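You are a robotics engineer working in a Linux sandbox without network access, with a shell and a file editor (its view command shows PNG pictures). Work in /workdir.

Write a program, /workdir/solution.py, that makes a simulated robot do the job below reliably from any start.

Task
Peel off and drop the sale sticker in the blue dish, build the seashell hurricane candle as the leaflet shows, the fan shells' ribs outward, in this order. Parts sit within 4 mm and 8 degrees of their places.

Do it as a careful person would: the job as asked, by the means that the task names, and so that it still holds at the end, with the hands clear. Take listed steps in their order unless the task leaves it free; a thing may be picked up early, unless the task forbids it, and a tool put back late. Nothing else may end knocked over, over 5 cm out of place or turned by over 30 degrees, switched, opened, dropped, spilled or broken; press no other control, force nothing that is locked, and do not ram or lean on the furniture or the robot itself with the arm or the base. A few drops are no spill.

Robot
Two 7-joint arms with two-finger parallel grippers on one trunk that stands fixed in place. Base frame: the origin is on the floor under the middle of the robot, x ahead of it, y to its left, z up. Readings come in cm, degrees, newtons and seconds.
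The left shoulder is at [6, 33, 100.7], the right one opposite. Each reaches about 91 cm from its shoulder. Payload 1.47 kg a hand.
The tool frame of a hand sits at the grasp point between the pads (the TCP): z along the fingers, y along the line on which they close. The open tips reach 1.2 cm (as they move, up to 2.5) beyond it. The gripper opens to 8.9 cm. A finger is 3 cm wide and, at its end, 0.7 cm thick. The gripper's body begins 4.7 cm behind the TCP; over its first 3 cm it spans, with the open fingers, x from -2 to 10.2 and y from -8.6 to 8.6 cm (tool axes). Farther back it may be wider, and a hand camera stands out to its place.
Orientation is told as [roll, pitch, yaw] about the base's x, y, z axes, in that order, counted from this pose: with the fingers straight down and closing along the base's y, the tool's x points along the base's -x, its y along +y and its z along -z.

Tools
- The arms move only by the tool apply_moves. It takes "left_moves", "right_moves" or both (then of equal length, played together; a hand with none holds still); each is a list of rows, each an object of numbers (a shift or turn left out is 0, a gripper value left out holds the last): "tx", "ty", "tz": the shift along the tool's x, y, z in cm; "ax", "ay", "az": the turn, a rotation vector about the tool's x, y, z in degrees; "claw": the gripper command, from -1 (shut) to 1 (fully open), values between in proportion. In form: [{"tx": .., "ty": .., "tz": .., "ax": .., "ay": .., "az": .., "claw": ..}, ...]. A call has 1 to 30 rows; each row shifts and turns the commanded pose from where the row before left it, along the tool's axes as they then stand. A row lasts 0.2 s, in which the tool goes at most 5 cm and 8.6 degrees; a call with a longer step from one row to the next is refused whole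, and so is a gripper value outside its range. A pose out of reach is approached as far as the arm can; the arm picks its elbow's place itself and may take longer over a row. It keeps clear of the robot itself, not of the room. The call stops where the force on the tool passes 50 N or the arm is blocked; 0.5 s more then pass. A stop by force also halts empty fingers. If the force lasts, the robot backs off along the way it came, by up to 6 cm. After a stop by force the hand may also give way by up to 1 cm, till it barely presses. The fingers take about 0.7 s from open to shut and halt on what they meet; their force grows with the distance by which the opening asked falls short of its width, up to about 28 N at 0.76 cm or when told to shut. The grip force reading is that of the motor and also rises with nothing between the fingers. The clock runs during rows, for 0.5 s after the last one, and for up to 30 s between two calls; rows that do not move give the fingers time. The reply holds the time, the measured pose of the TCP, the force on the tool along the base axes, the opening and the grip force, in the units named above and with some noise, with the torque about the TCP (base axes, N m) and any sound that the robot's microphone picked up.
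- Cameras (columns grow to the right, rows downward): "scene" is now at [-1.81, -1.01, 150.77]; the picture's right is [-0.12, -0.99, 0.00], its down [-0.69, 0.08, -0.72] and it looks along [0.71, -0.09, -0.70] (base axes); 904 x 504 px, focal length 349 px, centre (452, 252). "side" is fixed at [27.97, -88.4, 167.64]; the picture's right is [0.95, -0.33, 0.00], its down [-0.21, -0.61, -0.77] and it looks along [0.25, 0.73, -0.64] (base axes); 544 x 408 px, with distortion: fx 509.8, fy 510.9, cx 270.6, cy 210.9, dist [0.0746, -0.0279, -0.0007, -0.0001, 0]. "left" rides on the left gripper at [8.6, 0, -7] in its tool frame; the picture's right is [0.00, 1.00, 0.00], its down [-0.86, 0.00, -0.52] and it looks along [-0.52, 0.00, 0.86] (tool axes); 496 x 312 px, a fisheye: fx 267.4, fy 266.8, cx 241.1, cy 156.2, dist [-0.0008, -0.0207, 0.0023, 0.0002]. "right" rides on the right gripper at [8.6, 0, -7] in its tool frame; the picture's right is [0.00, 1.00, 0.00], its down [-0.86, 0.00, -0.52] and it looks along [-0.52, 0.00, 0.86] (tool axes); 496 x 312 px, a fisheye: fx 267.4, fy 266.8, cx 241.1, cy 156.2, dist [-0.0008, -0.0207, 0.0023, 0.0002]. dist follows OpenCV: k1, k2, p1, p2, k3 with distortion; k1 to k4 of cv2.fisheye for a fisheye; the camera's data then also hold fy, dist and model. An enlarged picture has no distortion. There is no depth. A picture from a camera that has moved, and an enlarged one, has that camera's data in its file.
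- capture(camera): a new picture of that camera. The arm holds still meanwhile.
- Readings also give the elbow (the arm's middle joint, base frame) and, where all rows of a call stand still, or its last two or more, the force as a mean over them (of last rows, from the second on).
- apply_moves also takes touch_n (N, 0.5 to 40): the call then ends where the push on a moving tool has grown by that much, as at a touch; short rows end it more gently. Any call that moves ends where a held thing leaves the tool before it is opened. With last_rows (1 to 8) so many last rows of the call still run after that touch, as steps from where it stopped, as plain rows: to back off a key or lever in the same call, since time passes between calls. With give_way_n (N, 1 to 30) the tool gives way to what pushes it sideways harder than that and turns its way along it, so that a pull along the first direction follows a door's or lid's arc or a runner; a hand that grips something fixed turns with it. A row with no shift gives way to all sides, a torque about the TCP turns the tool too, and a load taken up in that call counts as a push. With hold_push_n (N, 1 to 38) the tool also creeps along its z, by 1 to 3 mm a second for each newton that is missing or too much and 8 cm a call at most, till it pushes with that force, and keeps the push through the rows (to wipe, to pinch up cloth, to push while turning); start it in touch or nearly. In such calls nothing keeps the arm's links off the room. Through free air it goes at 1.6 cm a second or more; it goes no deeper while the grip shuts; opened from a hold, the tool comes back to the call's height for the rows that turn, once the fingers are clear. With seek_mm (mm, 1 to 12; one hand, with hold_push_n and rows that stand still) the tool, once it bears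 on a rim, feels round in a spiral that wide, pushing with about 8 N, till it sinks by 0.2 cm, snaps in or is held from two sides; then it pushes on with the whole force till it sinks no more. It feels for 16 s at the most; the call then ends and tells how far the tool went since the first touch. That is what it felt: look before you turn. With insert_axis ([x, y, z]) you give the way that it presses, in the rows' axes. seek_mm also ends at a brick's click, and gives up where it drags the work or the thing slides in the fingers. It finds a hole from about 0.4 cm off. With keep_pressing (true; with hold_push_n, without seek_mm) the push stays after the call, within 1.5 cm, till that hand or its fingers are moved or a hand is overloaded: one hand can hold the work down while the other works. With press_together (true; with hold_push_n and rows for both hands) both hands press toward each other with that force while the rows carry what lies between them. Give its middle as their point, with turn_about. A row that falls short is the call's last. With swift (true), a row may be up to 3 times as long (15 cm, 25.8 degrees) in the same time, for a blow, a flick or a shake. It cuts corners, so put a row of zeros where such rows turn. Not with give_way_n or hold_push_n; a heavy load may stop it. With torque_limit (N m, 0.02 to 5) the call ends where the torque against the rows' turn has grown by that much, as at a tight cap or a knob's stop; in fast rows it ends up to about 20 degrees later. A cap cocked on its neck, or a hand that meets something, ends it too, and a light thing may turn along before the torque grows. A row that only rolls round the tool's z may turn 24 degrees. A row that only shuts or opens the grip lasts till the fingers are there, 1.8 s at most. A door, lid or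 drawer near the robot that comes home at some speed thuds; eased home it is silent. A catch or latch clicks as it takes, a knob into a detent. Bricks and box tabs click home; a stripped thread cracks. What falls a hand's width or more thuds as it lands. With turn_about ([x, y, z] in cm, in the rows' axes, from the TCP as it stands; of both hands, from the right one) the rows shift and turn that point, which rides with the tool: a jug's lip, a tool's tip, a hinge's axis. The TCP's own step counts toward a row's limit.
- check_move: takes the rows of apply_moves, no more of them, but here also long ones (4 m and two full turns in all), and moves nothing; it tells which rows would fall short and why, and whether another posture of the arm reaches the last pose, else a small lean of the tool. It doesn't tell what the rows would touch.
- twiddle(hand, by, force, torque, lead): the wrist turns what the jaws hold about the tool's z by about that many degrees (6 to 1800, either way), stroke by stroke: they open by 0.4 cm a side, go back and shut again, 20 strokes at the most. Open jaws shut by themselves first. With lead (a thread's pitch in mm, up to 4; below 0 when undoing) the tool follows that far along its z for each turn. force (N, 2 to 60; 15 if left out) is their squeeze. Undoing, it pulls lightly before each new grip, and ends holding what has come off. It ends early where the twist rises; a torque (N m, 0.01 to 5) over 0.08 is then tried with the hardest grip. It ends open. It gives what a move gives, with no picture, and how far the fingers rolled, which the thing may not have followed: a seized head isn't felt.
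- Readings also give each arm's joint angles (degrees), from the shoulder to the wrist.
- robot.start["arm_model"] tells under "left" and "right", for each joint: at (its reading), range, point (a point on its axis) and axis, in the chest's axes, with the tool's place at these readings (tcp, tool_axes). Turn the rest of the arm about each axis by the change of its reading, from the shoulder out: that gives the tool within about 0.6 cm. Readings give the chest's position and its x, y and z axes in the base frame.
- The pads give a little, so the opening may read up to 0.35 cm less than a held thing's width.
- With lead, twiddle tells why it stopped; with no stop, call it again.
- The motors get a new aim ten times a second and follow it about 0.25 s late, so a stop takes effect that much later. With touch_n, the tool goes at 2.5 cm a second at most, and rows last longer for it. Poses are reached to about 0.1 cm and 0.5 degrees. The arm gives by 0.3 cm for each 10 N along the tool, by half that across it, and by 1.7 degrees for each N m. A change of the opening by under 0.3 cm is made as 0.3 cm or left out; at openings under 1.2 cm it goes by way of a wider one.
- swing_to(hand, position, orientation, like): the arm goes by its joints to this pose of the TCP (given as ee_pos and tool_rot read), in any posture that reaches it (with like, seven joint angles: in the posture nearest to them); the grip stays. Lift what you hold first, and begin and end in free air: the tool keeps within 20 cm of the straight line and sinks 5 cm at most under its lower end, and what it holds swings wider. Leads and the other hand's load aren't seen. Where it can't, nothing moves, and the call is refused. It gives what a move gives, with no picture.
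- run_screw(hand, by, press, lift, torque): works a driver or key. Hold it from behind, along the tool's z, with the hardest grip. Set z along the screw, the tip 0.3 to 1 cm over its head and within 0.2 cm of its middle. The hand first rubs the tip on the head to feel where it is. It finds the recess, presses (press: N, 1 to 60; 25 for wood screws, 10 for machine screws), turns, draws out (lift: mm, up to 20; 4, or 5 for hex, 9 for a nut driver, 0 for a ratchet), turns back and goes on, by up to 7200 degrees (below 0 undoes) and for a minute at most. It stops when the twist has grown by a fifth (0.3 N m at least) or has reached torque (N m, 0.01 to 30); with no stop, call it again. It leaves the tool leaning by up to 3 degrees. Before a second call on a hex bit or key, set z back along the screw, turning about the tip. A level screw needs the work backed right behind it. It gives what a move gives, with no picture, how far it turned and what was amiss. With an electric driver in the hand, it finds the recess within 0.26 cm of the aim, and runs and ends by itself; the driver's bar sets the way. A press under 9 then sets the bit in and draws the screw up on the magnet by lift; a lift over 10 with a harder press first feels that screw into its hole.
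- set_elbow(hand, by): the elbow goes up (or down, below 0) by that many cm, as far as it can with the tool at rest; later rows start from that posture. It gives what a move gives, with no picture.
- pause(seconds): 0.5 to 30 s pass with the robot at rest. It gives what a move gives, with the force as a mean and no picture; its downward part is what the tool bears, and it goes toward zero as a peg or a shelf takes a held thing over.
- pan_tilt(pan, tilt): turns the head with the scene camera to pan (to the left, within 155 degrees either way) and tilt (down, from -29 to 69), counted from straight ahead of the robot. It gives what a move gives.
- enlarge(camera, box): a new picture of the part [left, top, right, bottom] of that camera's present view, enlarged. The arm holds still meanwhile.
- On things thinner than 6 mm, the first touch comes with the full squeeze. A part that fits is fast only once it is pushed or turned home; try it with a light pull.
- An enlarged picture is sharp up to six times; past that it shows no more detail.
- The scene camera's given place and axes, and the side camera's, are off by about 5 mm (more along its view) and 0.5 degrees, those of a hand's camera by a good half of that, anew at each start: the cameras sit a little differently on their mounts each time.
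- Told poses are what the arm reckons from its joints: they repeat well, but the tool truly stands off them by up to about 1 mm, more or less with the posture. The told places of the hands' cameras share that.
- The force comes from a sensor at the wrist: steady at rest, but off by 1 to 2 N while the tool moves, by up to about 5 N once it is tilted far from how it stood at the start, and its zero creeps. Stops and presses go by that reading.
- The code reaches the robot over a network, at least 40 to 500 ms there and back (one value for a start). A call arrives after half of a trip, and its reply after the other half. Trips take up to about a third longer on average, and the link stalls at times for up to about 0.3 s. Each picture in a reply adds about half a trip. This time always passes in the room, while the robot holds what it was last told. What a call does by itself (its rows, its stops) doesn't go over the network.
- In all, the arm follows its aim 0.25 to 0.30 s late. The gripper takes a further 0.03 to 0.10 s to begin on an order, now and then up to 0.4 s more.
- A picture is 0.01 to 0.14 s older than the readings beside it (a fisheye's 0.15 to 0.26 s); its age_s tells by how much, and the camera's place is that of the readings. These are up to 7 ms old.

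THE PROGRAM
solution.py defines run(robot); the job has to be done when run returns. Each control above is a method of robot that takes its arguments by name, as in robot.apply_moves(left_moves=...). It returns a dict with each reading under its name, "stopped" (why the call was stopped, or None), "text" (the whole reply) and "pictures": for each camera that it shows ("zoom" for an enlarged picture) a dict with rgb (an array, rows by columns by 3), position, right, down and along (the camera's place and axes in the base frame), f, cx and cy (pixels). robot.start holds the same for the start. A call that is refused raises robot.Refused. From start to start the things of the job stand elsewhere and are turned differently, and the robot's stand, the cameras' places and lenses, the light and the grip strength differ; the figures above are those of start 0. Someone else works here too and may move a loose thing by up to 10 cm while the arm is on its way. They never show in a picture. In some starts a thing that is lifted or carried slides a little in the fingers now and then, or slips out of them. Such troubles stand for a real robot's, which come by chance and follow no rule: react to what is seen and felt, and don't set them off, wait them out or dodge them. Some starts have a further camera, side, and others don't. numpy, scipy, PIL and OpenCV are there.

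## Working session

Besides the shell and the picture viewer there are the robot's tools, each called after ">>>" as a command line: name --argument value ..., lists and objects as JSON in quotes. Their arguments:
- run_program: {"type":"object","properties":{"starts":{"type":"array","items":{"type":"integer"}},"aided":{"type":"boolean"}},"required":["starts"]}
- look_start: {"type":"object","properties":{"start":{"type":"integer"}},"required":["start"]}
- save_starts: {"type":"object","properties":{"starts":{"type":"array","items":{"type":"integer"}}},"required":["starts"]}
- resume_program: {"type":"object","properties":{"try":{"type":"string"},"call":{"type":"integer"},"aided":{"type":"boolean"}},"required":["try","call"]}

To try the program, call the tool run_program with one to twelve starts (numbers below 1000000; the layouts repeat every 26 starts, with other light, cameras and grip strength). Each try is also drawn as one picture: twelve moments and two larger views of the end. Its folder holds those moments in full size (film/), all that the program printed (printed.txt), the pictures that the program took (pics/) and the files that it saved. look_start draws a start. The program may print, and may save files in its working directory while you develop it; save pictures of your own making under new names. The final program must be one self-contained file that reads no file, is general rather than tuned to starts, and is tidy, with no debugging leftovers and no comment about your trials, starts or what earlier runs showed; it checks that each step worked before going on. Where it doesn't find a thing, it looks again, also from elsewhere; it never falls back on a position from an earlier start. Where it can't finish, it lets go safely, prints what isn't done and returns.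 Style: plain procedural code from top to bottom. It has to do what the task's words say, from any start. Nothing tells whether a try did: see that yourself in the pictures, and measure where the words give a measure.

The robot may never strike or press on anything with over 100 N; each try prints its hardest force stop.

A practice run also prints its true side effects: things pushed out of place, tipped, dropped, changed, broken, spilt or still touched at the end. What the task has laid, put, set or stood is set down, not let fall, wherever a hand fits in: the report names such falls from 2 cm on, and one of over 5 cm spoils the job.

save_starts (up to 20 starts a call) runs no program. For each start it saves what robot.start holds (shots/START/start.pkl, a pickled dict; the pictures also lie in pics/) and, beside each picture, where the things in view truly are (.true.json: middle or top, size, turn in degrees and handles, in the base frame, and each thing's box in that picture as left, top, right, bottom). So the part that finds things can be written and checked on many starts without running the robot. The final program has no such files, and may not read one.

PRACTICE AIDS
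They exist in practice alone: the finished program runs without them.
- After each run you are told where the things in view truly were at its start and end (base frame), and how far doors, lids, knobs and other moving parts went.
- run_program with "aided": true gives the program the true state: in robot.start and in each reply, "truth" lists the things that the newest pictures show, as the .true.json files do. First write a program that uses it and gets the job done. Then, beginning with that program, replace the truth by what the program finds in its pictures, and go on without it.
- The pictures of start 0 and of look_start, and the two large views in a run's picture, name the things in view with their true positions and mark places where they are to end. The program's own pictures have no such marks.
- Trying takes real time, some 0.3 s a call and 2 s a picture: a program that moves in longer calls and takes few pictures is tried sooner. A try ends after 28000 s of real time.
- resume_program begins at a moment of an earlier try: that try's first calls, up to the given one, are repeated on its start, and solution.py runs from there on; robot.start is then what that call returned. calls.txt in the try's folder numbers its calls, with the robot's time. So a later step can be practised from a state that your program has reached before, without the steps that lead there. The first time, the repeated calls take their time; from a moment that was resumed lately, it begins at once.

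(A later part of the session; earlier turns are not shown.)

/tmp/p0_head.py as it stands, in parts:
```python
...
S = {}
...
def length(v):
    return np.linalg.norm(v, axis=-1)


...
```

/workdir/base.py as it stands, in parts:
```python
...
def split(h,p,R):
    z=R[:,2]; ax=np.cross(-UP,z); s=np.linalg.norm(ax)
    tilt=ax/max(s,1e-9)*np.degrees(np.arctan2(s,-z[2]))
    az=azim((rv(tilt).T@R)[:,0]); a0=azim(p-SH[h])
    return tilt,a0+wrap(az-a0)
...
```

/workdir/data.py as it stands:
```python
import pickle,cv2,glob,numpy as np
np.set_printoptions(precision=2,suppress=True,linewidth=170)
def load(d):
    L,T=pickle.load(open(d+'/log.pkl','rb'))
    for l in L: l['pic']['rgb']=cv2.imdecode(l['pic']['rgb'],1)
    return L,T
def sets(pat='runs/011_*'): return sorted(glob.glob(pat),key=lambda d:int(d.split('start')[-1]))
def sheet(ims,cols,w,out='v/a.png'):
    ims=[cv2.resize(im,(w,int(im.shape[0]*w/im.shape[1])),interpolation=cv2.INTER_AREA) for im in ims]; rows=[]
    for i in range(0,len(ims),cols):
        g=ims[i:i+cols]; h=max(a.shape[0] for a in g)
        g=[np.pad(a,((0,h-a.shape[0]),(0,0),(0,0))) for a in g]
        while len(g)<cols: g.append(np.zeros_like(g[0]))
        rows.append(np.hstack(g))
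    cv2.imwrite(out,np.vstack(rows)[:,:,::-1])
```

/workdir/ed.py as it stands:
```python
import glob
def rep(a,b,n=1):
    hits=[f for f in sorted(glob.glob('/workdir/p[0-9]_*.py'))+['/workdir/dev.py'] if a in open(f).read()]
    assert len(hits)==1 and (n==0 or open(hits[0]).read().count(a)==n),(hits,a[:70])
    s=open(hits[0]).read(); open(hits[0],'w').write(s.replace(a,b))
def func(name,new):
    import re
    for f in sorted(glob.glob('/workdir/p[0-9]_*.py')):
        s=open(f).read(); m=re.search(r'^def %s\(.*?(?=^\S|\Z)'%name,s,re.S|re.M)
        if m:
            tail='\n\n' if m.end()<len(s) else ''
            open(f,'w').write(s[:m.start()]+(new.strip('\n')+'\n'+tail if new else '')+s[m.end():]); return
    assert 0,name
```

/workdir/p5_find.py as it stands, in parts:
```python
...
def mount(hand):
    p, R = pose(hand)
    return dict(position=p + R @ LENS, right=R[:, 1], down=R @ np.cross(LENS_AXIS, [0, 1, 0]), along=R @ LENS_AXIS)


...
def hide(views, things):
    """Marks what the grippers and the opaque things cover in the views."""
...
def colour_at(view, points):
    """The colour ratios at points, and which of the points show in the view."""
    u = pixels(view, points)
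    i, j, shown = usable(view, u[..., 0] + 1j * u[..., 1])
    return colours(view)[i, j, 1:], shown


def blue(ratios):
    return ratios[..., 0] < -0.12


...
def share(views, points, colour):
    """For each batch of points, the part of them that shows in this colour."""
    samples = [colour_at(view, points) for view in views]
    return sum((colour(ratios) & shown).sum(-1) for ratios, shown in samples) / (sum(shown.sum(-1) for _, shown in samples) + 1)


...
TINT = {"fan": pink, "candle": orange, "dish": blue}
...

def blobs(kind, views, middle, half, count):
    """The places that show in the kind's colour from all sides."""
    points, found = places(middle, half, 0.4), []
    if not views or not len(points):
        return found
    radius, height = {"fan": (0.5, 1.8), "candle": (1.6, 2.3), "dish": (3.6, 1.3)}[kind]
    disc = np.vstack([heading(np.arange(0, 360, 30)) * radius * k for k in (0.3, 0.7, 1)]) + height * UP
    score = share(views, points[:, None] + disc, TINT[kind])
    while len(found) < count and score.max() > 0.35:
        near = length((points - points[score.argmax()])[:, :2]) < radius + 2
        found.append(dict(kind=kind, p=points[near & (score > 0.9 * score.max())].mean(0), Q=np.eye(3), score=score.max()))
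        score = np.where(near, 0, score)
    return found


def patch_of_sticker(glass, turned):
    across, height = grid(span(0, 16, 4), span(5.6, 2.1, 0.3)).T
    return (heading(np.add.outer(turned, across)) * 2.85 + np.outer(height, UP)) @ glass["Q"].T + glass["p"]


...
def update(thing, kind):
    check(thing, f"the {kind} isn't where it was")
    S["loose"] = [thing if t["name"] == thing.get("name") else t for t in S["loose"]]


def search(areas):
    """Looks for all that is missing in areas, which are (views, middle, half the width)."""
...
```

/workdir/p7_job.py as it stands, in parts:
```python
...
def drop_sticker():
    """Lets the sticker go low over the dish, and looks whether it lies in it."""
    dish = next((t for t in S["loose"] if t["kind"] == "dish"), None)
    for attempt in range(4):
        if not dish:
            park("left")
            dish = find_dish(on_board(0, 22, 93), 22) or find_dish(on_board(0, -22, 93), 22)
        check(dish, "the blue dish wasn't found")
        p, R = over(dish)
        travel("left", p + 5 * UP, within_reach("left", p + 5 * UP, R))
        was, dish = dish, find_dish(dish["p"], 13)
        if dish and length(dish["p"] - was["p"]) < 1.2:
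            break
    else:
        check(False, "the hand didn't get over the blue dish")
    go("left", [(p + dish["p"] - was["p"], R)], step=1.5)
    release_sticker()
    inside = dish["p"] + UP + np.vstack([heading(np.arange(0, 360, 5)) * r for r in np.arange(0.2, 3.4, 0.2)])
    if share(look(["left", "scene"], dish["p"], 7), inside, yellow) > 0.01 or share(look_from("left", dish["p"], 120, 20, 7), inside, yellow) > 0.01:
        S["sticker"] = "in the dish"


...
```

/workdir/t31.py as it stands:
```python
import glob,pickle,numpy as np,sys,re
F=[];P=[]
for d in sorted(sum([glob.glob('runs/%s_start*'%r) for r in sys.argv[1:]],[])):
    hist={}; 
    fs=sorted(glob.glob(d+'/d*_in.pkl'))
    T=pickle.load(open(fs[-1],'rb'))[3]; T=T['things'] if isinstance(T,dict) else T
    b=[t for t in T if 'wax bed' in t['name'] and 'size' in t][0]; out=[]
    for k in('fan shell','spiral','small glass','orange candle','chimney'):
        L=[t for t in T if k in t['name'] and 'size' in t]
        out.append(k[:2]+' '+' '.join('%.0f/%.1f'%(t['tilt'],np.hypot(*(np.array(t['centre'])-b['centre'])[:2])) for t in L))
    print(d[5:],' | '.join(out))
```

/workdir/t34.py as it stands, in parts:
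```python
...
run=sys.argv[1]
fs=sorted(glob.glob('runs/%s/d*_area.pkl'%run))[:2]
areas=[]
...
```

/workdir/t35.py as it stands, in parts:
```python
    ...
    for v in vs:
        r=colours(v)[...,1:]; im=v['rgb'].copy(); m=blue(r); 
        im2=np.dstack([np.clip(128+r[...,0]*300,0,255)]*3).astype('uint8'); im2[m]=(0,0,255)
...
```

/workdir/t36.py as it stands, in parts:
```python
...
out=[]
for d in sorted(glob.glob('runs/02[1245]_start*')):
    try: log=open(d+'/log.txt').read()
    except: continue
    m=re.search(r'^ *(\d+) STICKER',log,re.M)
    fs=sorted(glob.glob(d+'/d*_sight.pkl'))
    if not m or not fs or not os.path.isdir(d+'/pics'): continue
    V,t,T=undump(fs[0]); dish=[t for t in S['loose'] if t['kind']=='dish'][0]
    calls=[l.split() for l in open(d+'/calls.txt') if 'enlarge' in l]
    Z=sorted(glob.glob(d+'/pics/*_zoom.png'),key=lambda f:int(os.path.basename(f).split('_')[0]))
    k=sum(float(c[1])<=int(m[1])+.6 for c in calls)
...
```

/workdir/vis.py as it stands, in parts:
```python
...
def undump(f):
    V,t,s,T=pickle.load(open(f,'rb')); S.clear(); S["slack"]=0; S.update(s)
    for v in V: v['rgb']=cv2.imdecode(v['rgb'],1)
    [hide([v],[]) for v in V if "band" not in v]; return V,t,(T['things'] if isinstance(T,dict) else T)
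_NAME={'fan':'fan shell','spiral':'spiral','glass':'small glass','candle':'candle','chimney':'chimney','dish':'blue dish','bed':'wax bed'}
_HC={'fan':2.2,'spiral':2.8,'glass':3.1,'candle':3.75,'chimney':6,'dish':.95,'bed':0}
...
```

```bash
cd /workdir && cat > t37.py <<'EOF'
exec(open("vis.py").read())
import json,os,re
def view(f,cam,aim):
    j=json.load(open(f[:-4]+'.json'))
    v=dict(j); v.update({k:np.array(v[k]) for k in('position','right','down','along')}); v['rgb']=cv2.imread(f)[:,:,::-1].copy()
    v.update(camera=cam,aim=aim,solids=[]); return v
def share(views, points, colour):
    samples = [colour_at(view, points) for view in views]
    return sum((colour(ratios) * shown).sum(-1) for ratios, shown in samples) / (sum(shown.sum(-1) for _, shown in samples) + 1)
B={'old':blue,'soft':lambda r:np.clip((0.08-r[...,0])/0.18,0,1),'soft2':lambda r:np.clip((0.25-r.sum(-1))/0.3,0,1)}
src=open('p5_find.py').read(); src=src[src.index('def blobs'):src.index('def patch_of')].replace('> 0.35','> 0.01'); exec(src)
for d in sorted(glob.glob('runs/02[1245]_start*')):
    try: log=open(d+'/log.txt').read()
    except: continue
    m=re.search(r'^ *(\d+) PEEL in the hand',log,re.M)
    fs=sorted(glob.glob(d+'/d*_sight.pkl'))
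    if not m or not fs or not os.path.isdir(d+'/pics'): continue
    areas=[undump(f) for f in sorted(glob.glob(d+'/d*_area.pkl'))[:2]]
    V,t,T=undump(fs[0]); dish=[t for t in S['loose'] if t['kind']=='dish'][0]
    calls=[l.split() for l in open(d+'/calls.txt') if 'enlarge' in l]
    Z=sorted(glob.glob(d+'/pics/*_zoom.png'),key=lambda f:int(os.path.basename(f).split('_')[0]))
    k=sum(float(c[1])<=int(m[1])+1.6 for c in calls)
    vs=hide([view(f,'scene' if cv2.imread(f).shape[1]>800 else 'left',dish['p']) for f in Z[k:k+2]],[])
    true=[np.array(x['centre']) for a in areas for x in (a[2] or []) if 'blue dish' in x['name'] and 'size' in x]
    ref=true[0] if true else dish['p']
    line=d[5:]+' '+''.join(v['camera'][0] for v in vs)+('T' if true else ' ')
    for n,f in B.items():
        TINT['dish']=f
        b=blobs('dish',vs,dish['p'],13,2)
        s=sorted([t for V,t,T in areas for t in blobs('dish',V,*t,3)],key=lambda t:-t['score'])
        other=[t for t in s if length(t['p']-s[0]['p'])>8]; ob=[t['score'] for t in b[1:]]
        line+=' | %.2f e%.1f (%.2f) sv %.2f e%.1f (%.2f)'%(b[0]['score'] if b else 0,length((b[0]['p']-ref)[:2]) if b else 9,ob[0] if ob else 0,s[0]['score'],length((s[0]['p']-ref)[:2]),other[0]['score'] if other else 0)
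    print(line)
EOF
python t37.py
```

```text
021_start12 lsT | 0.88 e0.3 (0.18) sv 0.99 e0.2 (0.00) | 0.95 e0.1 (0.20) sv 0.99 e0.2 (0.32) | 0.98 e0.2 (0.26) sv 0.99 e0.2 (0.28)
021_start13 lsT | 0.79 e0.4 (0.15) sv 0.99 e0.1 (0.00) | 0.95 e0.2 (0.19) sv 0.99 e0.2 (0.29) | 0.97 e0.2 (0.21) sv 0.99 e0.2 (0.40)
021_start16 lsT | 0.85 e0.1 (0.21) sv 0.99 e0.2 (0.00) | 0.97 e0.2 (0.22) sv 0.99 e0.2 (0.43) | 0.98 e0.2 (0.22) sv 0.99 e0.2 (0.56)
021_start17 lsT | 0.63 e0.2 (0.16) sv 0.99 e0.1 (0.00) | 0.92 e0.2 (0.18) sv 0.99 e0.2 (0.37) | 0.94 e0.2 (0.19) sv 0.99 e0.2 (0.60)
021_start22 lsT | 0.88 e0.2 (0.21) sv 0.99 e0.1 (0.00) | 0.96 e0.1 (0.23) sv 0.99 e0.2 (0.56) | 0.98 e0.1 (0.24) sv 0.99 e0.2 (0.62)
021_start8 lsT | 0.66 e0.6 (0.16) sv 0.99 e0.1 (0.00) | 0.91 e0.3 (0.21) sv 0.99 e0.2 (0.19) | 0.95 e0.3 (0.23) sv 0.99 e0.2 (0.14)
022_start27 lsT | 0.66 e0.4 (0.14) sv 0.99 e0.2 (0.00) | 0.92 e0.2 (0.21) sv 0.99 e0.3 (0.29) | 0.96 e0.2 (0.22) sv 0.99 e0.2 (0.57)
022_start28 lsT | 0.58 e0.4 (0.18) sv 0.97 e0.3 (0.00) | 0.89 e0.2 (0.20) sv 0.99 e0.3 (0.18) | 0.93 e0.3 (0.23) sv 0.99 e0.3 (0.09)
022_start30 lsT | 0.49 e0.2 (0.15) sv 0.72 e0.3 (0.00) | 0.63 e0.5 (0.18) sv 0.93 e0.3 (0.22) | 0.70 e0.6 (0.19) sv 0.99 e0.3 (0.08)
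022_start31 lsT | 0.81 e0.2 (0.19) sv 0.99 e0.2 (0.00) | 0.95 e0.1 (0.22) sv 0.99 e0.3 (0.40) | 0.97 e0.1 (0.23) sv 0.99 e0.3 (0.54)
022_start32 lsT | 0.81 e0.2 (0.22) sv 0.98 e0.2 (0.00) | 0.94 e0.1 (0.24) sv 0.99 e0.2 (0.34) | 0.97 e0.3 (0.27) sv 0.99 e0.2 (0.54)
022_start33 lsT | 0.59 e0.1 (0.18) sv 0.99 e0.2 (0.00) | 0.89 e0.2 (0.26) sv 0.99 e0.2 (0.32) | 0.93 e0.2 (0.29) sv 0.99 e0.2 (0.22)
022_start36 lsT | 0.67 e0.4 (0.19) sv 0.99 e0.3 (0.00) | 0.92 e0.3 (0.27) sv 0.99 e0.3 (0.33) | 0.96 e0.3 (0.28) sv 0.99 e0.3 (0.52)
022_start40 lsT | 0.68 e0.6 (0.15) sv 0.99 e0.3 (0.00) | 0.92 e0.3 (0.21) sv 0.99 e0.1 (0.34) | 0.96 e0.2 (0.23) sv 0.99 e0.1 (0.54)
022_start45 lsT | 0.67 e0.2 (0.18) sv 0.99 e0.3 (0.00) | 0.94 e0.2 (0.21) sv 0.99 e0.1 (0.33) | 0.96 e0.2 (0.22) sv 0.99 e0.1 (0.11)
022_start49 lsT | 0.89 e0.1 (0.18) sv 0.99 e0.3 (0.00) | 0.96 e0.3 (0.22) sv 0.99 e0.2 (0.67) | 0.97 e0.3 (0.23) sv 0.99 e0.2 (0.76)
022_start50 lsT | 0.82 e0.2 (0.25) sv 0.99 e0.2 (0.00) | 0.95 e0.2 (0.26) sv 0.99 e0.3 (0.39) | 0.97 e0.3 (0.27) sv 0.99 e0.2 (0.34)
022_start51 lsT | 0.86 e0.1 (0.22) sv 0.99 e0.2 (0.00) | 0.96 e0.1 (0.25) sv 0.99 e0.2 (0.42) | 0.98 e0.2 (0.27) sv 0.99 e0.2 (0.43)
024_start53 lsT | 0.62 e0.2 (0.14) sv 0.99 e0.2 (0.00) | 0.87 e0.2 (0.20) sv 0.99 e0.2 (0.22) | 0.95 e0.1 (0.22) sv 0.99 e0.2 (0.50)
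024_start54 lsT | 0.70 e0.5 (0.19) sv 0.97 e0.3 (0.00) | 0.92 e0.2 (0.25) sv 0.99 e0.2 (0.27) | 0.96 e0.2 (0.28) sv 0.99 e0.2 (0.36)
024_start56 lsT | 0.74 e0.4 (0.26) sv 0.99 e0.3 (0.00) | 0.95 e0.2 (0.25) sv 0.99 e0.4 (0.43) | 0.97 e0.2 (0.29) sv 0.99 e0.3 (0.53)
024_start58 lsT | 0.77 e0.5 (0.30) sv 0.99 e0.2 (0.00) | 0.97 e0.2 (0.33) sv 0.99 e0.3 (0.58) | 0.97 e0.2 (0.28) sv 0.99 e0.3 (0.73)
024_start59 lsT | 0.71 e0.4 (0.25) sv 0.98 e0.2 (0.00) | 0.93 e0.2 (0.28) sv 0.99 e0.3 (0.32) | 0.96 e0.2 (0.30) sv 0.99 e0.3 (0.46)
024_start66 lsT | 0.55 e0.2 (0.15) sv 0.99 e0.2 (0.00) | 0.89 e0.2 (0.21) sv 0.99 e0.2 (0.31) | 0.92 e0.2 (0.22) sv 0.99 e0.2 (0.39)
024_start72 lsT | 0.58 e0.1 (0.23) sv 0.99 e0.2 (0.00) | 0.88 e0.1 (0.28) sv 0.99 e0.3 (0.29) | 0.92 e0.2 (0.28) sv 0.99 e0.4 (0.41)
024_start73 lsT | 0.68 e0.4 (0.22) sv 0.99 e0.1 (0.00) | 0.93 e0.1 (0.23) sv 0.99 e0.2 (0.31) | 0.97 e0.1 (0.25) sv 0.99 e0.2 (0.40)
025_start104 sl  | 0.54 e3.5 (0.22) sv 0.83 e0.0 (0.00) | 0.73 e1.5 (0.32) sv 0.84 e0.1 (0.31) | 0.75 e1.5 (0.31) sv 0.84 e0.1 (0.38)
025_start107 ls  | 0.75 e0.2 (0.15) sv 0.99 e0.0 (0.00) | 0.96 e0.1 (0.23) sv 0.99 e0.1 (0.31) | 0.98 e0.1 (0.24) sv 0.99 e0.0 (0.50)
025_start109 ls  | 0.77 e0.3 (0.15) sv 0.99 e0.0 (0.00) | 0.94 e0.1 (0.24) sv 0.99 e0.1 (0.37) | 0.95 e0.0 (0.24) sv 0.99 e0.1 (0.45)
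025_start113 ls  | 0.67 e0.6 (0.16) sv 0.99 e0.0 (0.00) | 0.92 e0.2 (0.20) sv 0.99 e0.1 (0.30) | 0.95 e0.2 (0.21) sv 0.99 e0.2 (0.40)
025_start115 ls  | 0.58 e0.4 (0.15) sv 0.99 e0.0 (0.00) | 0.90 e0.1 (0.21) sv 0.99 e0.1 (0.21) | 0.95 e0.1 (0.23) sv 0.99 e0.1 (0.30)
025_start116 ls  | 0.90 e0.2 (0.19) sv 0.99 e0.0 (0.00) | 0.95 e0.1 (0.22) sv 0.99 e0.1 (0.47) | 0.97 e0.1 (0.27) sv 0.99 e0.2 (0.38)
025_start117 ls  | 0.74 e0.0 (0.16) sv 0.99 e0.0 (0.00) | 0.94 e0.0 (0.21) sv 0.99 e0.2 (0.38) | 0.96 e0.0 (0.22) sv 0.99 e0.1 (0.67)
025_start120 ls  | 0.64 e0.4 (0.15) sv 0.99 e0.0 (0.00) | 0.89 e0.1 (0.21) sv 0.99 e0.0 (0.24) | 0.93 e0.1 (0.22) sv 0.99 e0.0 (0.16)
025_start123 ls  | 0.68 e0.0 (0.21) sv 0.99 e0.0 (0.00) | 0.94 e0.1 (0.48) sv 0.99 e0.0 (0.45) | 0.95 e0.2 (0.26) sv 0.99 e0.1 (0.37)
025_start126 ls  | 0.64 e0.0 (0.15) sv 0.99 e0.0 (0.00) | 0.92 e0.0 (0.19) sv 0.99 e0.1 (0.23) | 0.96 e0.0 (0.26) sv 0.99 e0.1 (0.38)
025_start129 ls  | 0.85 e0.4 (0.22) sv 0.99 e0.0 (0.00) | 0.95 e0.1 (0.27) sv 0.99 e0.0 (0.40) | 0.97 e0.0 (0.30) sv 0.99 e0.1 (0.27)
```

```bash
cd /workdir && cat > e9.py <<'EOF'
from ed import *
rep('''def blue(ratios):
    return ratios[..., 0] < -0.12''','''def blue(ratios):
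    """Graded, as the dish is all but grey in the arm's shadow."""
    return np.clip((0.05 - ratios[..., 0]) / 0.16, 0, 1)''')
rep('''(colour(ratios) & shown).sum(-1)''','''(colour(ratios) * shown).sum(-1)''')
rep('''    while len(found) < count and score.max() > 0.35:''','''    while len(found) < count and score.max() > (0.45 if kind == "dish" else 0.35):''')
EOF
python e9.py; sed -i 's/^B=.*/B={"new":blue}/; s/replace(.> 0.35.,.> 0.01.)/replace("> (0.45 if kind == \\"dish\\" else 0.35)","> 0.01")/' t37.py; python t37.py; sed -i 's/^for a,b in.*/for a,b in((89,90),(94,95),(103,104),(108,109),(119,120),(130,131),(134,135),(139,140)):/; s/m=blue(r);/m=blue(r)>.5;/' t35.py; python t35.py
```

```text
021_start12 lsT | 0.94 e0.1 (0.19) sv 0.99 e0.2 (0.24)
021_start13 lsT | 0.93 e0.2 (0.19) sv 0.99 e0.2 (0.22)
021_start16 lsT | 0.96 e0.2 (0.21) sv 0.99 e0.2 (0.33)
021_start17 lsT | 0.89 e0.2 (0.17) sv 0.99 e0.2 (0.27)
021_start22 lsT | 0.96 e0.1 (0.22) sv 0.99 e0.2 (0.46)
021_start8 lsT | 0.88 e0.4 (0.20) sv 0.99 e0.3 (0.12)
022_start27 lsT | 0.89 e0.2 (0.20) sv 0.99 e0.3 (0.21)
022_start28 lsT | 0.86 e0.2 (0.25) sv 0.99 e0.3 (0.10)
022_start30 lsT | 0.58 e0.5 (0.21) sv 0.90 e0.3 (0.15)
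022_start31 lsT | 0.93 e0.1 (0.21) sv 0.99 e0.3 (0.31)
022_start32 lsT | 0.92 e0.1 (0.23) sv 0.99 e0.2 (0.25)
022_start33 lsT | 0.86 e0.2 (0.25) sv 0.99 e0.3 (0.12)
022_start36 lsT | 0.89 e0.3 (0.26) sv 0.99 e0.3 (0.24)
022_start40 lsT | 0.90 e0.3 (0.21) sv 0.99 e0.2 (0.25)
022_start45 lsT | 0.92 e0.2 (0.20) sv 0.99 e0.1 (0.24)
022_start49 lsT | 0.96 e0.3 (0.21) sv 0.99 e0.2 (0.57)
022_start50 lsT | 0.94 e0.2 (0.25) sv 0.99 e0.3 (0.29)
022_start51 lsT | 0.96 e0.1 (0.25) sv 0.99 e0.2 (0.32)
024_start53 lsT | 0.83 e0.2 (0.19) sv 0.99 e0.2 (0.15)
024_start54 lsT | 0.89 e0.2 (0.24) sv 0.99 e0.3 (0.13)
024_start56 lsT | 0.94 e0.2 (0.24) sv 0.99 e0.4 (0.32)
024_start58 lsT | 0.96 e0.2 (0.28) sv 0.99 e0.3 (0.48)
024_start59 lsT | 0.91 e0.2 (0.30) sv 0.99 e0.3 (0.24)
024_start66 lsT | 0.86 e0.4 (0.20) sv 0.99 e0.2 (0.24)
024_start72 lsT | 0.84 e0.2 (0.27) sv 0.99 e0.4 (0.15)
024_start73 lsT | 0.90 e0.1 (0.23) sv 0.99 e0.2 (0.23)
025_start104 sl  | 0.69 e1.6 (0.29) sv 0.84 e0.1 (0.22)
025_start107 ls  | 0.95 e0.1 (0.22) sv 0.99 e0.1 (0.23)
025_start109 ls  | 0.92 e0.1 (0.24) sv 0.99 e0.1 (0.27)
025_start113 ls  | 0.89 e0.3 (0.19) sv 0.99 e0.1 (0.22)
025_start115 ls  | 0.87 e0.2 (0.18) sv 0.99 e0.1 (0.13)
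025_start116 ls  | 0.95 e0.2 (0.22) sv 0.99 e0.1 (0.38)
025_start117 ls  | 0.92 e0.0 (0.20) sv 0.99 e0.1 (0.28)
025_start120 ls  | 0.86 e0.1 (0.21) sv 0.99 e0.0 (0.16)
025_start123 ls  | 0.92 e0.1 (0.38) sv 0.99 e0.0 (0.39)
025_start126 ls  | 0.90 e0.2 (0.18) sv 0.99 e0.1 (0.04)
025_start129 ls  | 0.94 e0.1 (0.26) sv 0.99 e0.0 (0.30)
[('dish', array([46.  , 27.82, 91.23]))]
{"position": [54.01, 31.38, 111.81], "right": [0.2604, -0.9655, 0.0012], "down": [-0.8258, -0.2221, 0.5184], "along": [-0.5002, -0.136, -0.8552], "f": 320.5, "cx": 216.4, "cy": 289.7, "age_s": 0.21}
89 [(array([45.62, 26.85, 91.83]), np.float64(0.6225304799537136))] [[(array([45.01, 26.53, 91.95]), np.float64(0.69))], [(array([46.73, 28.21, 91.07]), np.float64(0.62))]]
94 [(array([45.55, 27.25, 91.6 ]), np.float64(0.49370783975679583))] [[(array([44.28, 26.93, 91.45]), np.float64(0.48))], [(array([46.61, 28.89, 91.  ]), np.float64(0.55))]]
103 [(array([45.73, 26.97, 91.69]), np.float64(0.6019832663340111))] [[(array([44.93, 26.63, 91.76]), np.float64(0.67))], [(array([46.66, 28.34, 91.09]), np.float64(0.6))]]
108 [(array([45.8 , 28.07, 91.4 ]), np.float64(0.48479712499331123))] [[(array([43.73, 27.47, 91.  ]), np.float64(0.47))], [(array([46.6 , 28.92, 91.  ]), np.float64(0.57))]]
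119 [] [[], []]
130 [] [[], [(array([46.65, 28.95, 91.  ]), np.float64(0.54))]]
134 [(array([46.56, 27.69, 91.3 ]), np.float64(0.8711200870879708))] [[(array([46.38, 27.33, 91.43]), np.float64(0.97))], [(array([47.11, 28.48, 91.04]), np.float64(0.8))]]
139 [(array([45.77, 27.01, 91.63]), np.float64(0.5613230352532373))] [[(array([45.08, 26.16, 91.93]), np.float64(0.63))], [(array([46.72, 28.29, 91.19]), np.float64(0.56))]]
```

```bash
cd /workdir && cat > e9.py <<'EOF'
from ed import *
rep('''np.clip((0.05 - ratios[..., 0]) / 0.16, 0, 1)''','''np.clip((0.08 - ratios[..., 0]) / 0.18, 0, 1)''')
rep('''        if dish and length(dish["p"] - was["p"]) < 1.2:''','''        if dish and length(dish["p"] - was["p"]) < 1.2 + 0.5 * attempt:''')
EOF
python e9.py; python t35.py | tail -8; cat t32.py; python t32.py 021; python t32.py 022; for s in 104 107 109 113 115 116 117 120 123 126 129; do grep -A12 "PICK.* candle" runs/025_start$s/log.txt | grep "PICK.*candle\|in_seat 9\|lower" | cut -c1-150; done
```

```text
89 [(array([45.58, 26.92, 91.72]), np.float64(0.6695091038534086))] [[(array([45.03, 26.67, 91.8 ]), np.float64(0.74))], [(array([46.76, 28.31, 91.09]), np.float64(0.66))]]
94 [(array([45.49, 27.37, 91.43]), np.float64(0.5546315859441888))] [[(array([44.55, 27.09, 91.33]), np.float64(0.56))], [(array([46.72, 28.76, 91.  ]), np.float64(0.6))]]
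103 [(array([45.63, 27.09, 91.58]), np.float64(0.6530869366371468))] [[(array([45.08, 26.73, 91.75]), np.float64(0.74))], [(array([46.71, 28.29, 91.13]), np.float64(0.64))]]
108 [(array([45.97, 27.9 , 91.4 ]), np.float64(0.5457173700202002))] [[(array([44. , 27.4, 91. ]), np.float64(0.55))], [(array([46.79, 28.61, 91.04]), np.float64(0.62))]]
119 [] [[], []]
130 [(array([45.78, 27.72, 91.28]), np.float64(0.5116239051296286))] [[(array([44.4, 27.6, 91. ]), np.float64(0.52))], [(array([46.78, 28.65, 91.  ]), np.float64(0.59))]]
134 [(array([46.57, 27.7 , 91.29]), np.float64(0.8732634766461098))] [[(array([46.38, 27.33, 91.43]), np.float64(0.97))], [(array([47.06, 28.49, 91.04]), np.float64(0.8))]]
139 [(array([45.78, 27.2 , 91.51]), np.float64(0.6179756791624305))] [[(array([45.2 , 26.72, 91.8 ]), np.float64(0.69))], [(array([46.74, 28.21, 91.19]), np.float64(0.61))]]
from vis import *
import re,sys
for d in sorted(sum([glob.glob('runs/%s_start*'%r) for r in sys.argv[1:]],[])):
    L=open(d+'/log.txt').read().split('\n'); I=[i for i,l in enumerate(L) if 'in_seat 9 True' in l]
    if not I: continue
    i=I[-1]; V,t,T=undump(d+'/d%03d_in.pkl'%int(L[i].split('#')[1])); g=lambda k:np.array([x for x in T if k in x['name'] and 'size' in x][0]['centre'])
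    hand=V[0]['camera']; R=pose(hand)[1]; A=np.array([unit(R[:,0]*[1,1,0]),R[:,1],UP]).T
    j=[l for l in L[:i] if 'jaws' in l][-1]; lo=[l for l in L[:i] if 'lower' in l][-1]; pk=[l for l in L[:i] if 'PICK' in l][-1]
    print(d[5:],hand[0],'c-bed',((g('orange candle')-g('wax bed'))@A)[:2],'g-bed',((g('small glass')-g('wax bed'))@A)[:2],'seen',(np.array(re.search(r'off \[(.*?)\]',L[i])[1].split(),float)@A)[:2],'bederr',((S['bed']['p']-g('wax bed'))@A)[:2],re.search(r'foot.*? t\S+',j)[0],lo[13:45],pk.split('(')[1][:16])
021_start12 r c-bed [0.   0.02] g-bed [ 0.03 -0.09] seen [ 0.19 -0.02] bederr [-0.07 -0.06] foot 94.89 err[ 0.01 -0.05  0.04] t0/4  True high -0.21 0, 5.6, 0, 0.5, 
021_start13 r c-bed [-0.22  0.04] g-bed [ 0.   -0.01] seen [-0.26  0.03] bederr [ 0.12 -0.03] foot 94.70 err[ 0.05 -0.17  0.05] t0/0  True high -0.40 0, 5.6, 0, 0.5, 
021_start16 r c-bed [0.29 0.12] g-bed [ 0.03 -0.06] seen [0.34 0.13] bederr [ 0.03 -0.01] foot 94.82 err[ 0.03 -0.12  0.07] t0/4  True high -0.28 0, 5.6, 0, 0.5, 
021_start17 r c-bed [ 0.21 -0.18] g-bed [0.08 0.  ] seen [ 0.2  -0.09] bederr [ 0.01 -0.06] foot 94.83 err[ 0.03 -0.06 -0.02] t0/4  True high -0.27 0, 5.6, 0, 0.5, 
021_start22 r c-bed [0.32 0.03] g-bed [0.   0.01] seen [ 0.25 -0.03] bederr [0.08 0.03] foot 94.78 err[ 0.03 -0.03 -0.17] t0/3  True high -0.32 0, 5.6, 0, 0.5, 
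021_start8 r c-bed [ 0.22 -0.04] g-bed [ 0.12 -0.07] seen [0.27 0.04] bederr [ 0.08 -0.13] foot 94.73 err[ 0.07 -0.05 -0.02] t0/4  True high -0.37 0, 5.6, 0, 0.5, 
022_start27 l c-bed [0.39 0.14] g-bed [0.09 0.06] seen [0.37 0.  ] bederr [0.06 0.01] foot 94.68 err[ 0.25  0.15 -0.17] t0/1  True high -0.42 0, 5.6, 0, 0.5, 
022_start28 r c-bed [0.29 0.11] g-bed [-0.03  0.12] seen [0.31 0.05] bederr [ 0.09 -0.02] foot 94.75 err[ 0.06 -0.11  0.1 ] t0/4  True high -0.35 0, 5.6, 0, 0.5, 
022_start30 r c-bed [ 0.25 -0.24] g-bed [0.08 0.02] seen [ 0.26 -0.19] bederr [ 0.09 -0.02] foot 94.85 err[-0.07  0.09  0.  ] t0/1  True high -0.25 0, 5.6, 0, 0.5, 
022_start31 r c-bed [0.29 0.04] g-bed [-0.03  0.06] seen [0.32 0.06] bederr [0.02 0.05] foot 94.72 err[-0.04 -0.05 -0.03] t0/4  True high -0.38 0, 5.6, 0, 0.5, 
022_start32 l c-bed [0.07 0.19] g-bed [0.   0.05] seen [0.06 0.11] bederr [0.12 0.02] foot 94.92 err[ 0.01 -0.17  0.07] t0/4  True high -0.18 0, 5.6, 0, 0.5, 
022_start33 r c-bed [ 0.21 -0.09] g-bed [ 0.   -0.01] seen [ 0.29 -0.1 ] bederr [ 0.03 -0.  ] foot 94.87 err[-0.02  0.01  0.02] t0/1  True high -0.23 0, 5.6, 0, 0.5, 
022_start36 l c-bed [ 0.34 -0.1 ] g-bed [ 0.03 -0.09] seen [0.34 0.04] bederr [ 0.04 -0.15] foot 94.77 err[ 0.04 -0.06  0.12] t0/3  True high -0.33 0, 5.6, 0, 0.5, 
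022_start40 r c-bed [ 0.32 -0.02] g-bed [0. 0.] seen [ 0.28 -0.01] bederr [ 0.1  -0.04] foot 95.19 err[-0.01 -0.1   0.04] t0/4  True high 0.09 z102.04 F[0.4 0. 0, 5.6, 0, 0.9, 
022_start45 r c-bed [ 0.12 -0.06] g-bed [-0.1  -0.01] seen [ 0.2  -0.14] bederr [-0.08  0.01] foot 94.82 err[ 0.05 -0.02  0.07] t0/4  True high -0.28 0, 5.6, 0, 0.5, 
022_start49 l c-bed [0.31 0.1 ] g-bed [0.09 0.08] seen [0.4  0.06] bederr [-0.01 -0.03] foot 94.82 err[ 0.12  0.02 -0.03] t0/5  True high -0.28 0, 5.6, 0, 0.5, 
022_start50 r c-bed [ 0.08 -0.08] g-bed [ 0.08 -0.07] seen [ 0.08 -0.08] bederr [-0.02  0.04] foot 94.79 err[0.13 0.05 0.14] t0/4  True high -0.31 z102.05 F[1.2 0 0, 5.6, 0, 0.5, 
022_start51 r c-bed [ 0.21 -0.11] g-bed [ 0.07 -0.1 ] seen [0.28 0.03] bederr [ 0.05 -0.03] foot 94.73 err[-0.01  0.03  0.08] t0/1  True high -0.37 0, 5.6, 0, 0.5, 
1076 PICK call 645 right candle  [45.7 14.  96. ] tilt 0 -> 9 side 165 (0, 5.6, 0, 0.5, 0) cost 2.4
1128   lower  True high -0.38
1134   in_seat 9 True True 0.75 off [ 0.06 -0.33  0.06] tilt 2 seat  #84
 606 PICK call 431 right candle  [46.7  8.  96. ] tilt 0 -> 9 side 0 (0, 5.6, 0, 0.5, 0) cost 2.2
 645   lower  True high -0.37
 651   in_seat 9 True True 0.66 off [ 0.15 -0.11 -0.03] tilt 3 seat  #62
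 738 PICK call 485 right candle  [44.2  8.9 96. ] tilt 0 -> 9 side 0 (0, 5.6, 0, 0.5, 0) cost 2.2
 781   lower  True high -0.35
 787   in_seat 9 True True 0.67 off [ 0.1  -0.27 -0.02] tilt 2 seat  #69
 704 PICK call 469 right candle  [47.6  6.2 96. ] tilt 0 -> 9 side 0 (0, 5.6, 0, 0.5, 0) cost 2.2
 748   lower  True high -0.30
 754   in_seat 9 True True 0.76 off [ 0.19 -0.21  0.08] tilt 2 seat  #67
 888 PICK call 526 right candle  [ 64.9 -23.8  96. ] tilt 0 -> 9 side 45 (0, 5.6, 0, 0.5, 0) cost 2.1
 931   lower  True high -0.20
 938   in_seat 9 True True 0.72 off [ 0.   -0.28 -0.07] tilt 2 seat  #75
1044 PICK call 532 right candle  [51.8 -2.  96. ] tilt 0 -> 9 side 0 (0, 5.6, 0, 0.5, 0) cost 2.1
1090   lower  True high -0.31
1097   in_seat 9 True True 0.71 off [ 0.19 -0.26 -0.06] tilt 2 seat  #76
 777 PICK call 502 right candle  [43.1 15.2 96. ] tilt 0 -> 9 side 0 (0, 5.6, 0, 0.5, 0) cost 2.3
 816   lower  True high -0.26
 822   in_seat 9 True True 0.67 off [-0.05 -0.22 -0.04] tilt 2 seat  #72
 856 PICK call 514 left candle  [67.7 15.3 94.8] tilt 0 -> 9 side 15 (0, 5.6, 0, 0.9, 0) cost 3.9
 905   lower  True high -0.06 z102.00 F[ 0.5 -0.8  0.5]
 911   in_seat 9 True True 0.74 off [ 0.11 -0.2   0.12] tilt 1 seat  #72
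 658 PICK call 439 right candle  [45.6  5.5 96. ] tilt 0 -> 9 side 0 (0, 5.6, 0, 0.5, 0) cost 2.2
 696   lower  True high -0.26
 702   in_seat 9 True True 0.69 off [ 0.08 -0.22 -0.01] tilt 3 seat  #62
 895 PICK call 516 right candle  [51.7  8.1 96. ] tilt 0 -> 9 side 0 (0, 5.6, 0, 0.5, 0) cost 2.1
 937   lower  True high -0.39
 944   in_seat 9 True True 0.71 off [-0.   -0.25  0.05] tilt 2 seat  #73
 858 PICK call 545 right candle  [51.7  3.  96. ] tilt 0 -> 9 side 0 (0, 5.6, 0, 0.5, 0) cost 2.1
 898   lower  True high -0.35
 904   in_seat 9 True True 0.70 off [ 0.18 -0.02  0.11] tilt 1 seat  #79
```

```bash
cd /workdir && for r in 021_start12 021_start22 022_start27 022_start28 022_start31 022_start33 022_start49; do grep -A14 "PICK.* candle" runs/$r/log.txt | grep -v chimney | cut -c1-170 | head -10; done; python t31.py 022 | cut -c1-200 | head -14
```

```text
 854 PICK call 542 right candle  [51.8 -2.  96. ] tilt 0 -> 9 side 0 (0, 5.6, 0, 0.5, 0) cost 2.1
 858   sight candle 0.73 0.73 moved 3.00 err[ 0.07 -0.01  0.05] t0/0 #71
 860 PICK call 547 right candle  [51.8  1.  96. ] tilt 0 -> 9 side 0 (0, 5.6, 0, 0.5, 0) cost 2.1
 863   sight candle 0.76 0.76 moved 0.05 err[0.02 0.01 0.05] t0/0 #72
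 868   sight candle 0.77 0.77 moved 0.02 err[0.04 0.03 0.05] t0/0 #73
 870   jaws right 0 -> 4.44  F [-0.4, -0.1, 0.2]
 878   held 0.51 before err[ 0.02 -0.06  0.01] t0/0 after err[ 0.05 -0.09 -0.11] t1/0 #74
 884   held 0.62 before err[ 0.11 -0.05 -0.09] t0/0 after err[ 0.1  -0.02 -0.06] t4/0 #75
 892   lower  True high -0.21
 893   jaws right 5.9 -> 5.96 foot 94.89 err[ 0.01 -0.05  0.04] t0/4 F [-0.3, 0.0, 0.7]
 708 PICK call 522 right candle  [51.8  8.  96. ] tilt 0 -> 9 side 0 (0, 5.6, 0, 0.5, 0) cost 2.1
 713   sight candle 0.82 0.82 moved 0.09 err[ 0.07 -0.    0.05] t0/0 #70
 717   sight candle 0.81 0.81 moved 0.01 err[ 0.07 -0.    0.05] t0/0 #71
 720   jaws right 0 -> 4.43  F [-0.3, 0.5, 0.1]
 727   held 0.57 before err[0.07 0.06 0.06] t0/1 after err[ 0.12  0.08 -0.05] t3/1 #72
 732   held 0.68 before err[0.13 0.04 0.01] t0/3 after err[0.02 0.03 0.14] t0/3 #73
 738   lower  True high -0.32
 739   jaws right 5.9 -> 5.97 foot 94.78 err[ 0.03 -0.03 -0.17] t0/3 F [-0.1, 1.0, -0.2]
 743   in_seat 9 True True 0.73 off [ 0.04  0.25 -0.02] tilt 2 seat err[-0.05 -0.23 -0.05] t0/0 #74
 757   jaws right 0 -> 0.57  F [-0.9, 0.8, 0.1]
 630 PICK call 460 left candle  [43.9 15.9 96. ] tilt 0 -> 9 side 0 (0, 5.6, 0, 0.5, 0) cost 2.3
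 635   sight candle 0.73 0.73 moved 0.06 err[0.11 0.04 0.05] t0/0 #66
 640   sight candle 0.75 0.75 moved 0.05 err[0.06 0.03 0.05] t0/0 #67
 642   jaws left 0 -> 4.37  F [-0.1, -0.1, 3.0]
 652   held 0.57 before err[-0.07  0.02 -0.02] t0/0 after err[-0.2  -0.    0.05] t0/0 #68
 658   held 0.66 before err[-0.2  -0.04  0.11] t0/0 after err[-0.27 -0.03  0.17] t1/0 #69
 666   lower  True high -0.42
 667   jaws left 5.9 -> 5.88 foot 94.68 err[ 0.25  0.15 -0.17] t0/1 F [0.2, 0.3, 0.5]
 671   in_seat 9 True True 0.72 off [-0.32 -0.19  0.03] tilt 2 seat err[ 0.35  0.07 -0.05] t0/0 #70
 693   jaws right 0 -> 0.53  F [0.2, -0.9, -0.3]
 669 PICK call 502 right candle  [44.4  4.5 96. ] tilt 0 -> 9 side 330 (0, 5.6, 0, 0.5, 0) cost 2.2
 673   sight candle 0.68 0.68 moved 0.06 err[ 0.06 -0.    0.05] t0/0 #70
 678   sight candle 0.63 0.63 moved 0.03 err[ 0.03 -0.01  0.05] t0/0 #71
 680   jaws right 0 -> 4.35  F [-0.4, -0.1, -0.7]
 686   held 0.46 before err[-0.04  0.01  0.01] t0/0 after err[ 0.05 -0.03 -0.1 ] t2/0 #72
 692   held 0.58 before err[ 0.04 -0.   -0.06] t0/2 after err[ 0.07 -0.01 -0.09] t1/2 #73
 698   lower  True high -0.35
 700   jaws right 5.9 -> 5.89 foot 94.75 err[ 0.06 -0.11  0.1 ] t0/4 F [-0.5, 0.0, -0.2]
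 704   in_seat 9 True True 0.70 off [ 0.03 -0.31 -0.  ] tilt 3 seat err[ 0.05  0.22 -0.05] t0/0 #74
 718   jaws right 0 -> 0.52  F [-1.6, 0.4, -0.7]
 585 PICK call 447 right candle  [44.3  8.9 96. ] tilt 0 -> 9 side 0 (0, 5.6, 0, 0.5, 0) cost 2.2
 591   sight candle 0.66 0.66 moved 0.10 err[ 0.   -0.01  0.05] t0/0 #59
 596   sight candle 0.65 0.65 moved 0.00 err[-0.   -0.01  0.05] t0/0 #60
 598   jaws right 0 -> 4.4  F [-0.5, -0.2, -0.7]
 606   held 0.48 before err[ 0.02 -0.02 -0.01] t0/0 after err[ 0.21 -0.02 -0.21] t7/0 #61
 611   held 0.54 before err[ 0.21 -0.   -0.16] t0/7 after err[0.03 0.02 0.01] t3/7 #62
 618   lower  True high -0.38
 619   jaws right 5.9 -> 5.92 foot 94.72 err[-0.04 -0.05 -0.03] t0/4 F [-0.3, -0.2, -0.8]
 624   in_seat 9 True True 0.66 off [ 0.03 -0.32  0.07] tilt 2 seat err[-0.04  0.27 -0.05] t0/0 #63
 637   jaws right 0 -> 0.56  F [-0.3, -1.0, -0.6]
 802 PICK call 472 right candle  [49.5  8.7 96. ] tilt 0 -> 9 side 0 (0, 5.6, 0, 0.5, 0) cost 2.2
 810   sight candle 0.75 0.75 moved 0.04 err[0.03 0.01 0.05] t0/0 #62
 816   sight candle None 0.15  err[-4.97  2.51  0.05] t0/0 #63
 816 TROUBLE RuntimeError: the candle isn't where it was ['run', 'step', 'transfer', 'pick', 'check']
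 887  search di 0.80 [53 21 93] ca 0.87 [54  6 96] ch 0.66 [ 59 -43 100] [2, 0, 1, 3, 6, 7, 5, 4, 8]
 887 PICK call 513 right candle  [54.4  6.2 96. ] tilt 0 -> 9 side 330 (0, 5.6, 0, 0.5, 0) cost 3.2
 911   sight candle 0.73 0.73 moved 0.05 err[-0.02 -0.05  0.05] t0/0 #68
 918   sight candle 0.68 0.68 moved 0.03 err[-0.05 -0.04  0.05] t0/0 #69
 922   jaws right 0 -> 4.4  F [-0.4, 1.1, -0.5]
 930   held 0.56 before err[ 0.   -0.02 -0.08] t0/0 after err[ 0.08 -0.   -0.09] t1/0 #70
 871 PICK call 512 left candle  [41.9 12.9 96. ] tilt 0 -> 9 side 0 (0, 5.6, 0, 0.5, 0) cost 2.3
 876   sight candle 0.69 0.69 moved 0.19 err[-0.03  0.02  0.05] t0/0 #69
 882   sight candle 0.70 0.70 moved 0.03 err[-0.04 -0.    0.05] t0/0 #70
 886   jaws left 0 -> 4.48  F [0.7, -0.5, 0.6]
 897   held 0.63 before err[-0.08 -0.07  0.  ] t0/0 after err[-0.1  -0.08  0.01] t4/0 #71
 905   held 0.71 before err[-0.11 -0.09  0.04] t0/4 after err[-0.11 -0.07  0.04] t0/4 #72
 913   lower  True high -0.28
 914   jaws left 5.9 -> 5.88 foot 94.82 err[ 0.12  0.02 -0.03] t0/5 F [0.3, -0.2, 0.3]
 920   in_seat 9 True True 0.77 off [-0.38 -0.14  0.09] tilt 2 seat err[ 0.32  0.08 -0.05] t0/0 #73
 946   jaws right 0 -> 0.52  F [0.2, -0.3, 0.2]
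022_start27 fa 0/4.7 0/4.7 0/4.8 0/4.7 | sp 0/4.6 0/4.6 0/4.6 0/4.6 | sm 0/0.1 | or 0/0.4 | ch 0/0.1
022_start28 fa 0/4.7 0/4.8 0/4.7 0/4.7 | sp 0/4.7 0/4.6 0/4.6 0/4.5 | sm 0/0.1 | or 0/0.3 | ch 0/0.0
022_start30 fa 0/4.7 0/4.7 0/4.8 0/4.7 | sp 0/4.6 0/4.7 0/4.7 0/4.7 | sm 0/0.1 | or 0/0.3 | ch 0/0.1
022_start31 fa 0/4.8 0/4.7 0/4.7 0/4.6 | sp 0/4.5 0/4.5 0/4.7 0/4.6 | sm 0/0.0 | or 0/0.3 | ch 0/0.1
022_start32 fa 0/4.8 0/4.7 0/4.7 0/4.7 | sp 0/4.6 0/4.6 0/4.7 0/4.6 | sm 0/0.0 | or 0/0.1 | ch 0/0.1
022_start33 fa 0/4.8 0/4.7 0/4.7 0/4.7 | sp 0/4.6 0/4.6 0/4.6 0/4.6 | sm 0/0.0 | or 0/0.2 | ch 0/0.1
022_start36 fa 0/4.7 0/4.7 0/4.8 0/4.7 | sp 0/4.6 0/4.5 0/4.6 0/4.6 | sm 0/0.1 | or 0/0.4 | ch 0/0.2
022_start40 fa 0/4.8 0/4.7 0/4.8 0/4.7 | sp 0/4.6 0/4.7 0/4.7 0/4.7 | sm 0/0.0 | or 0/0.3 | ch 0/0.1
022_start45 fa 0/4.7 0/4.7 0/4.8 0/4.7 | sp 0/4.6 0/4.5 0/4.6 0/4.6 | sm 0/0.1 | or 0/0.1 | ch 0/0.0
022_start49 fa 0/4.7 0/4.7 0/4.8 0/4.8 | sp 0/4.6 0/4.6 0/4.6 0/4.5 | sm 0/0.1 | or 0/0.3 | ch 0/0.1
022_start50 fa 0/4.7 0/4.7 0/4.7 0/4.6 | sp 0/4.6 0/4.6 0/4.7 0/4.6 | sm 0/0.1 | or 0/0.1 | ch 0/0.1
022_start51 fa 0/4.7 0/4.7 0/4.7 0/4.7 | sp 0/4.6 0/4.6 0/4.7 0/4.5 | sm 0/0.1 | or 0/0.2 | ch 0/0.1
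```

```bash
cd /workdir && grep -h "^PLAY" runs/021_start12/solution.py runs/022_start31/solution.py runs/024_start54/solution.py runs/025_start107/solution.py; python t32.py 024; for r in 024_start54 024_start56 024_start58 024_start59 024_start72 024_start73; do tac runs/$r/log.txt | grep -m1 -B14 "PICK.* candle" | tac | grep -v chimney | cut -c1-170 | grep "held\|5.9 ->" | head -3; done
```

```text
PLAY = {"fan": (0.04, [1.5, 1.2, 0.5]), "spiral": (0.04, [3, 4, 0]), "glass": (0.4, [0.7, 3, 0]), "candle": (0.4, [0.7, 3, 0]), "chimney": (0.3, [1, 2, 1.5])}
PLAY = {"fan": (0.04, [1.5, 1.2, 0.5]), "spiral": (0.04, [3, 4, 0]), "glass": (0.4, [0.7, 3, 0]), "candle": (0.4, [0.7, 3, 0]), "chimney": (0.3, [1, 2, 1.5])}
PLAY = {"fan": (0.04, [0, 1.2, 0]), "spiral": (0.04, [3, 4, 0]), "glass": (0.4, [0.4, 1, 0]), "candle": (0.4, [0.3, 0.5, 0]), "chimney": (0.3, [1, 2, 1.5])}
PLAY = {"fan": (0.04, [0, 1.2, 0]), "spiral": (0.04, [3, 4, 0]), "glass": (0.4, [0.4, 1, 0]), "candle": (0.4, [0.3, 0.5, 0]), "chimney": (0.3, [1, 2, 1.5])}
024_start54 l c-bed [-0.14  0.29] g-bed [0.1  0.01] seen [-0.16  0.13] bederr [-0.03  0.04] foot 94.82 err[-0.02 -0.03  0.07] t1/0  True high -0.28 0, 5.6, 0, 0.2, 
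024_start56 l c-bed [-0.22 -0.09] g-bed [0.03 0.07] seen [-0.23 -0.1 ] bederr [0.   0.01] foot 95.21 err[-0.06 -0.06  0.06] t0/4  True high 0.11 z102.36 F[0.3 0. 0, 5.2, 0, 0.3, 
024_start58 l c-bed [0.36 0.02] g-bed [ 0.14 -0.  ] seen [ 0.32 -0.01] bederr [-0.   -0.11] foot 95.32 err[ 0.32  0.14 -0.03] t0/2  True high 0.22 z102.46 F[-0.5   0, 5.2, 0, 0.3, 
024_start59 l c-bed [-0.1   0.04] g-bed [-0.03 -0.09] seen [-0.07  0.08] bederr [-0.    0.02] foot 95.44 err[ 0.01 -0.02  0.19] t0/1  True high 0.34 z102.47 F[ 0.1 - 0, 5.2, 0, 0.3, 
024_start72 r c-bed [ 0.31 -0.01] g-bed [ 0.02 -0.09] seen [0.3  0.04] bederr [ 0.11 -0.04] foot 95.08 err[-0.04  0.02  0.13] t0/1  True high -0.02 z102.03 F[-0.6  0, 5.6, 0, 0.9, 
024_start73 r c-bed [-0.02  0.11] g-bed [0.   0.01] seen [0.01 0.06] bederr [-0.18  0.01] foot 95.16 err[-0.03  0.18  0.01] t0/1  True high 0.06 z102.40 F[1.1 1. 0, 5.2, 0, 0.3, 
1109   held 0.53 before err[ 0.15  0.07 -0.25] t0/1 after err[ 0.04  0.1  -0.17] t0/1 #83
1116   held 0.61 before err[-0.    0.09 -0.16] t0/1 after err[-0.11  0.06 -0.05] t1/1 #84
1126   jaws left 5.9 -> 5.95 foot 94.82 err[-0.02 -0.03  0.07] t1/0 F [0.9, 0.8, -0.9]
1153   held 0.44 before err[ 0.28 -0.05 -0.21] t0/6 after err[-0.03 -0.02 -0.1 ] t1/6 #84
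1161   held 0.48 before err[ 0.01  0.03 -0.07] t0/5 after err[-0.09  0.02  0.01] t1/5 #85
1171   jaws left 5.9 -> 5.82 foot 95.21 err[-0.06 -0.06  0.06] t0/4 F [0.2, 0.5, -0.1]
 923   held 0.57 before err[-0.17  0.   -0.05] t0/2 after err[-0.18 -0.06  0.02] t1/2 #83
 928   held 0.66 before err[-0.23 -0.02 -0.03] t0/1 after err[-0.31  0.02  0.14] t0/1 #84
 936   jaws left 5.9 -> 5.92 foot 95.32 err[ 0.32  0.14 -0.03] t0/2 F [-0.1, 0.0, 0.3]
1455   held 0.63 before err[-0.05  0.04 -0.17] t0/1 after err[-0.03  0.05 -0.19] t0/1 #111
1461   held 0.63 before err[-0.08  0.   -0.13] t0/1 after err[-0.13 -0.02 -0.09] t1/1 #112
1470   jaws left 5.9 -> 5.92 foot 95.44 err[ 0.01 -0.02  0.19] t0/1 F [0.3, -0.5, 0.9]
 968   held 0.63 before err[ 0.04 -0.02 -0.04] t0/0 after err[ 0.06 -0.   -0.12] t0/0 #90
 973   held 0.68 before err[-0.   -0.01 -0.05] t0/0 after err[-0.01 -0.   -0.04] t0/0 #91
 981   jaws right 5.9 -> 5.93 foot 95.08 err[-0.04  0.02  0.13] t0/1 F [-0.4, 0.0, -0.4]
1142   held 0.48 before err[-0.07 -0.04 -0.11] t0/2 after err[-0.21 -0.1  -0.18] t1/2 #87
1148   held 0.56 before err[-0.16 -0.04 -0.12] t0/2 after err[-0.1   0.04  0.14] t1/2 #88
1156   jaws right 5.9 -> 5.92 foot 95.16 err[-0.03  0.18  0.01] t0/1 F [1.3, 1.2, -0.4]
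```

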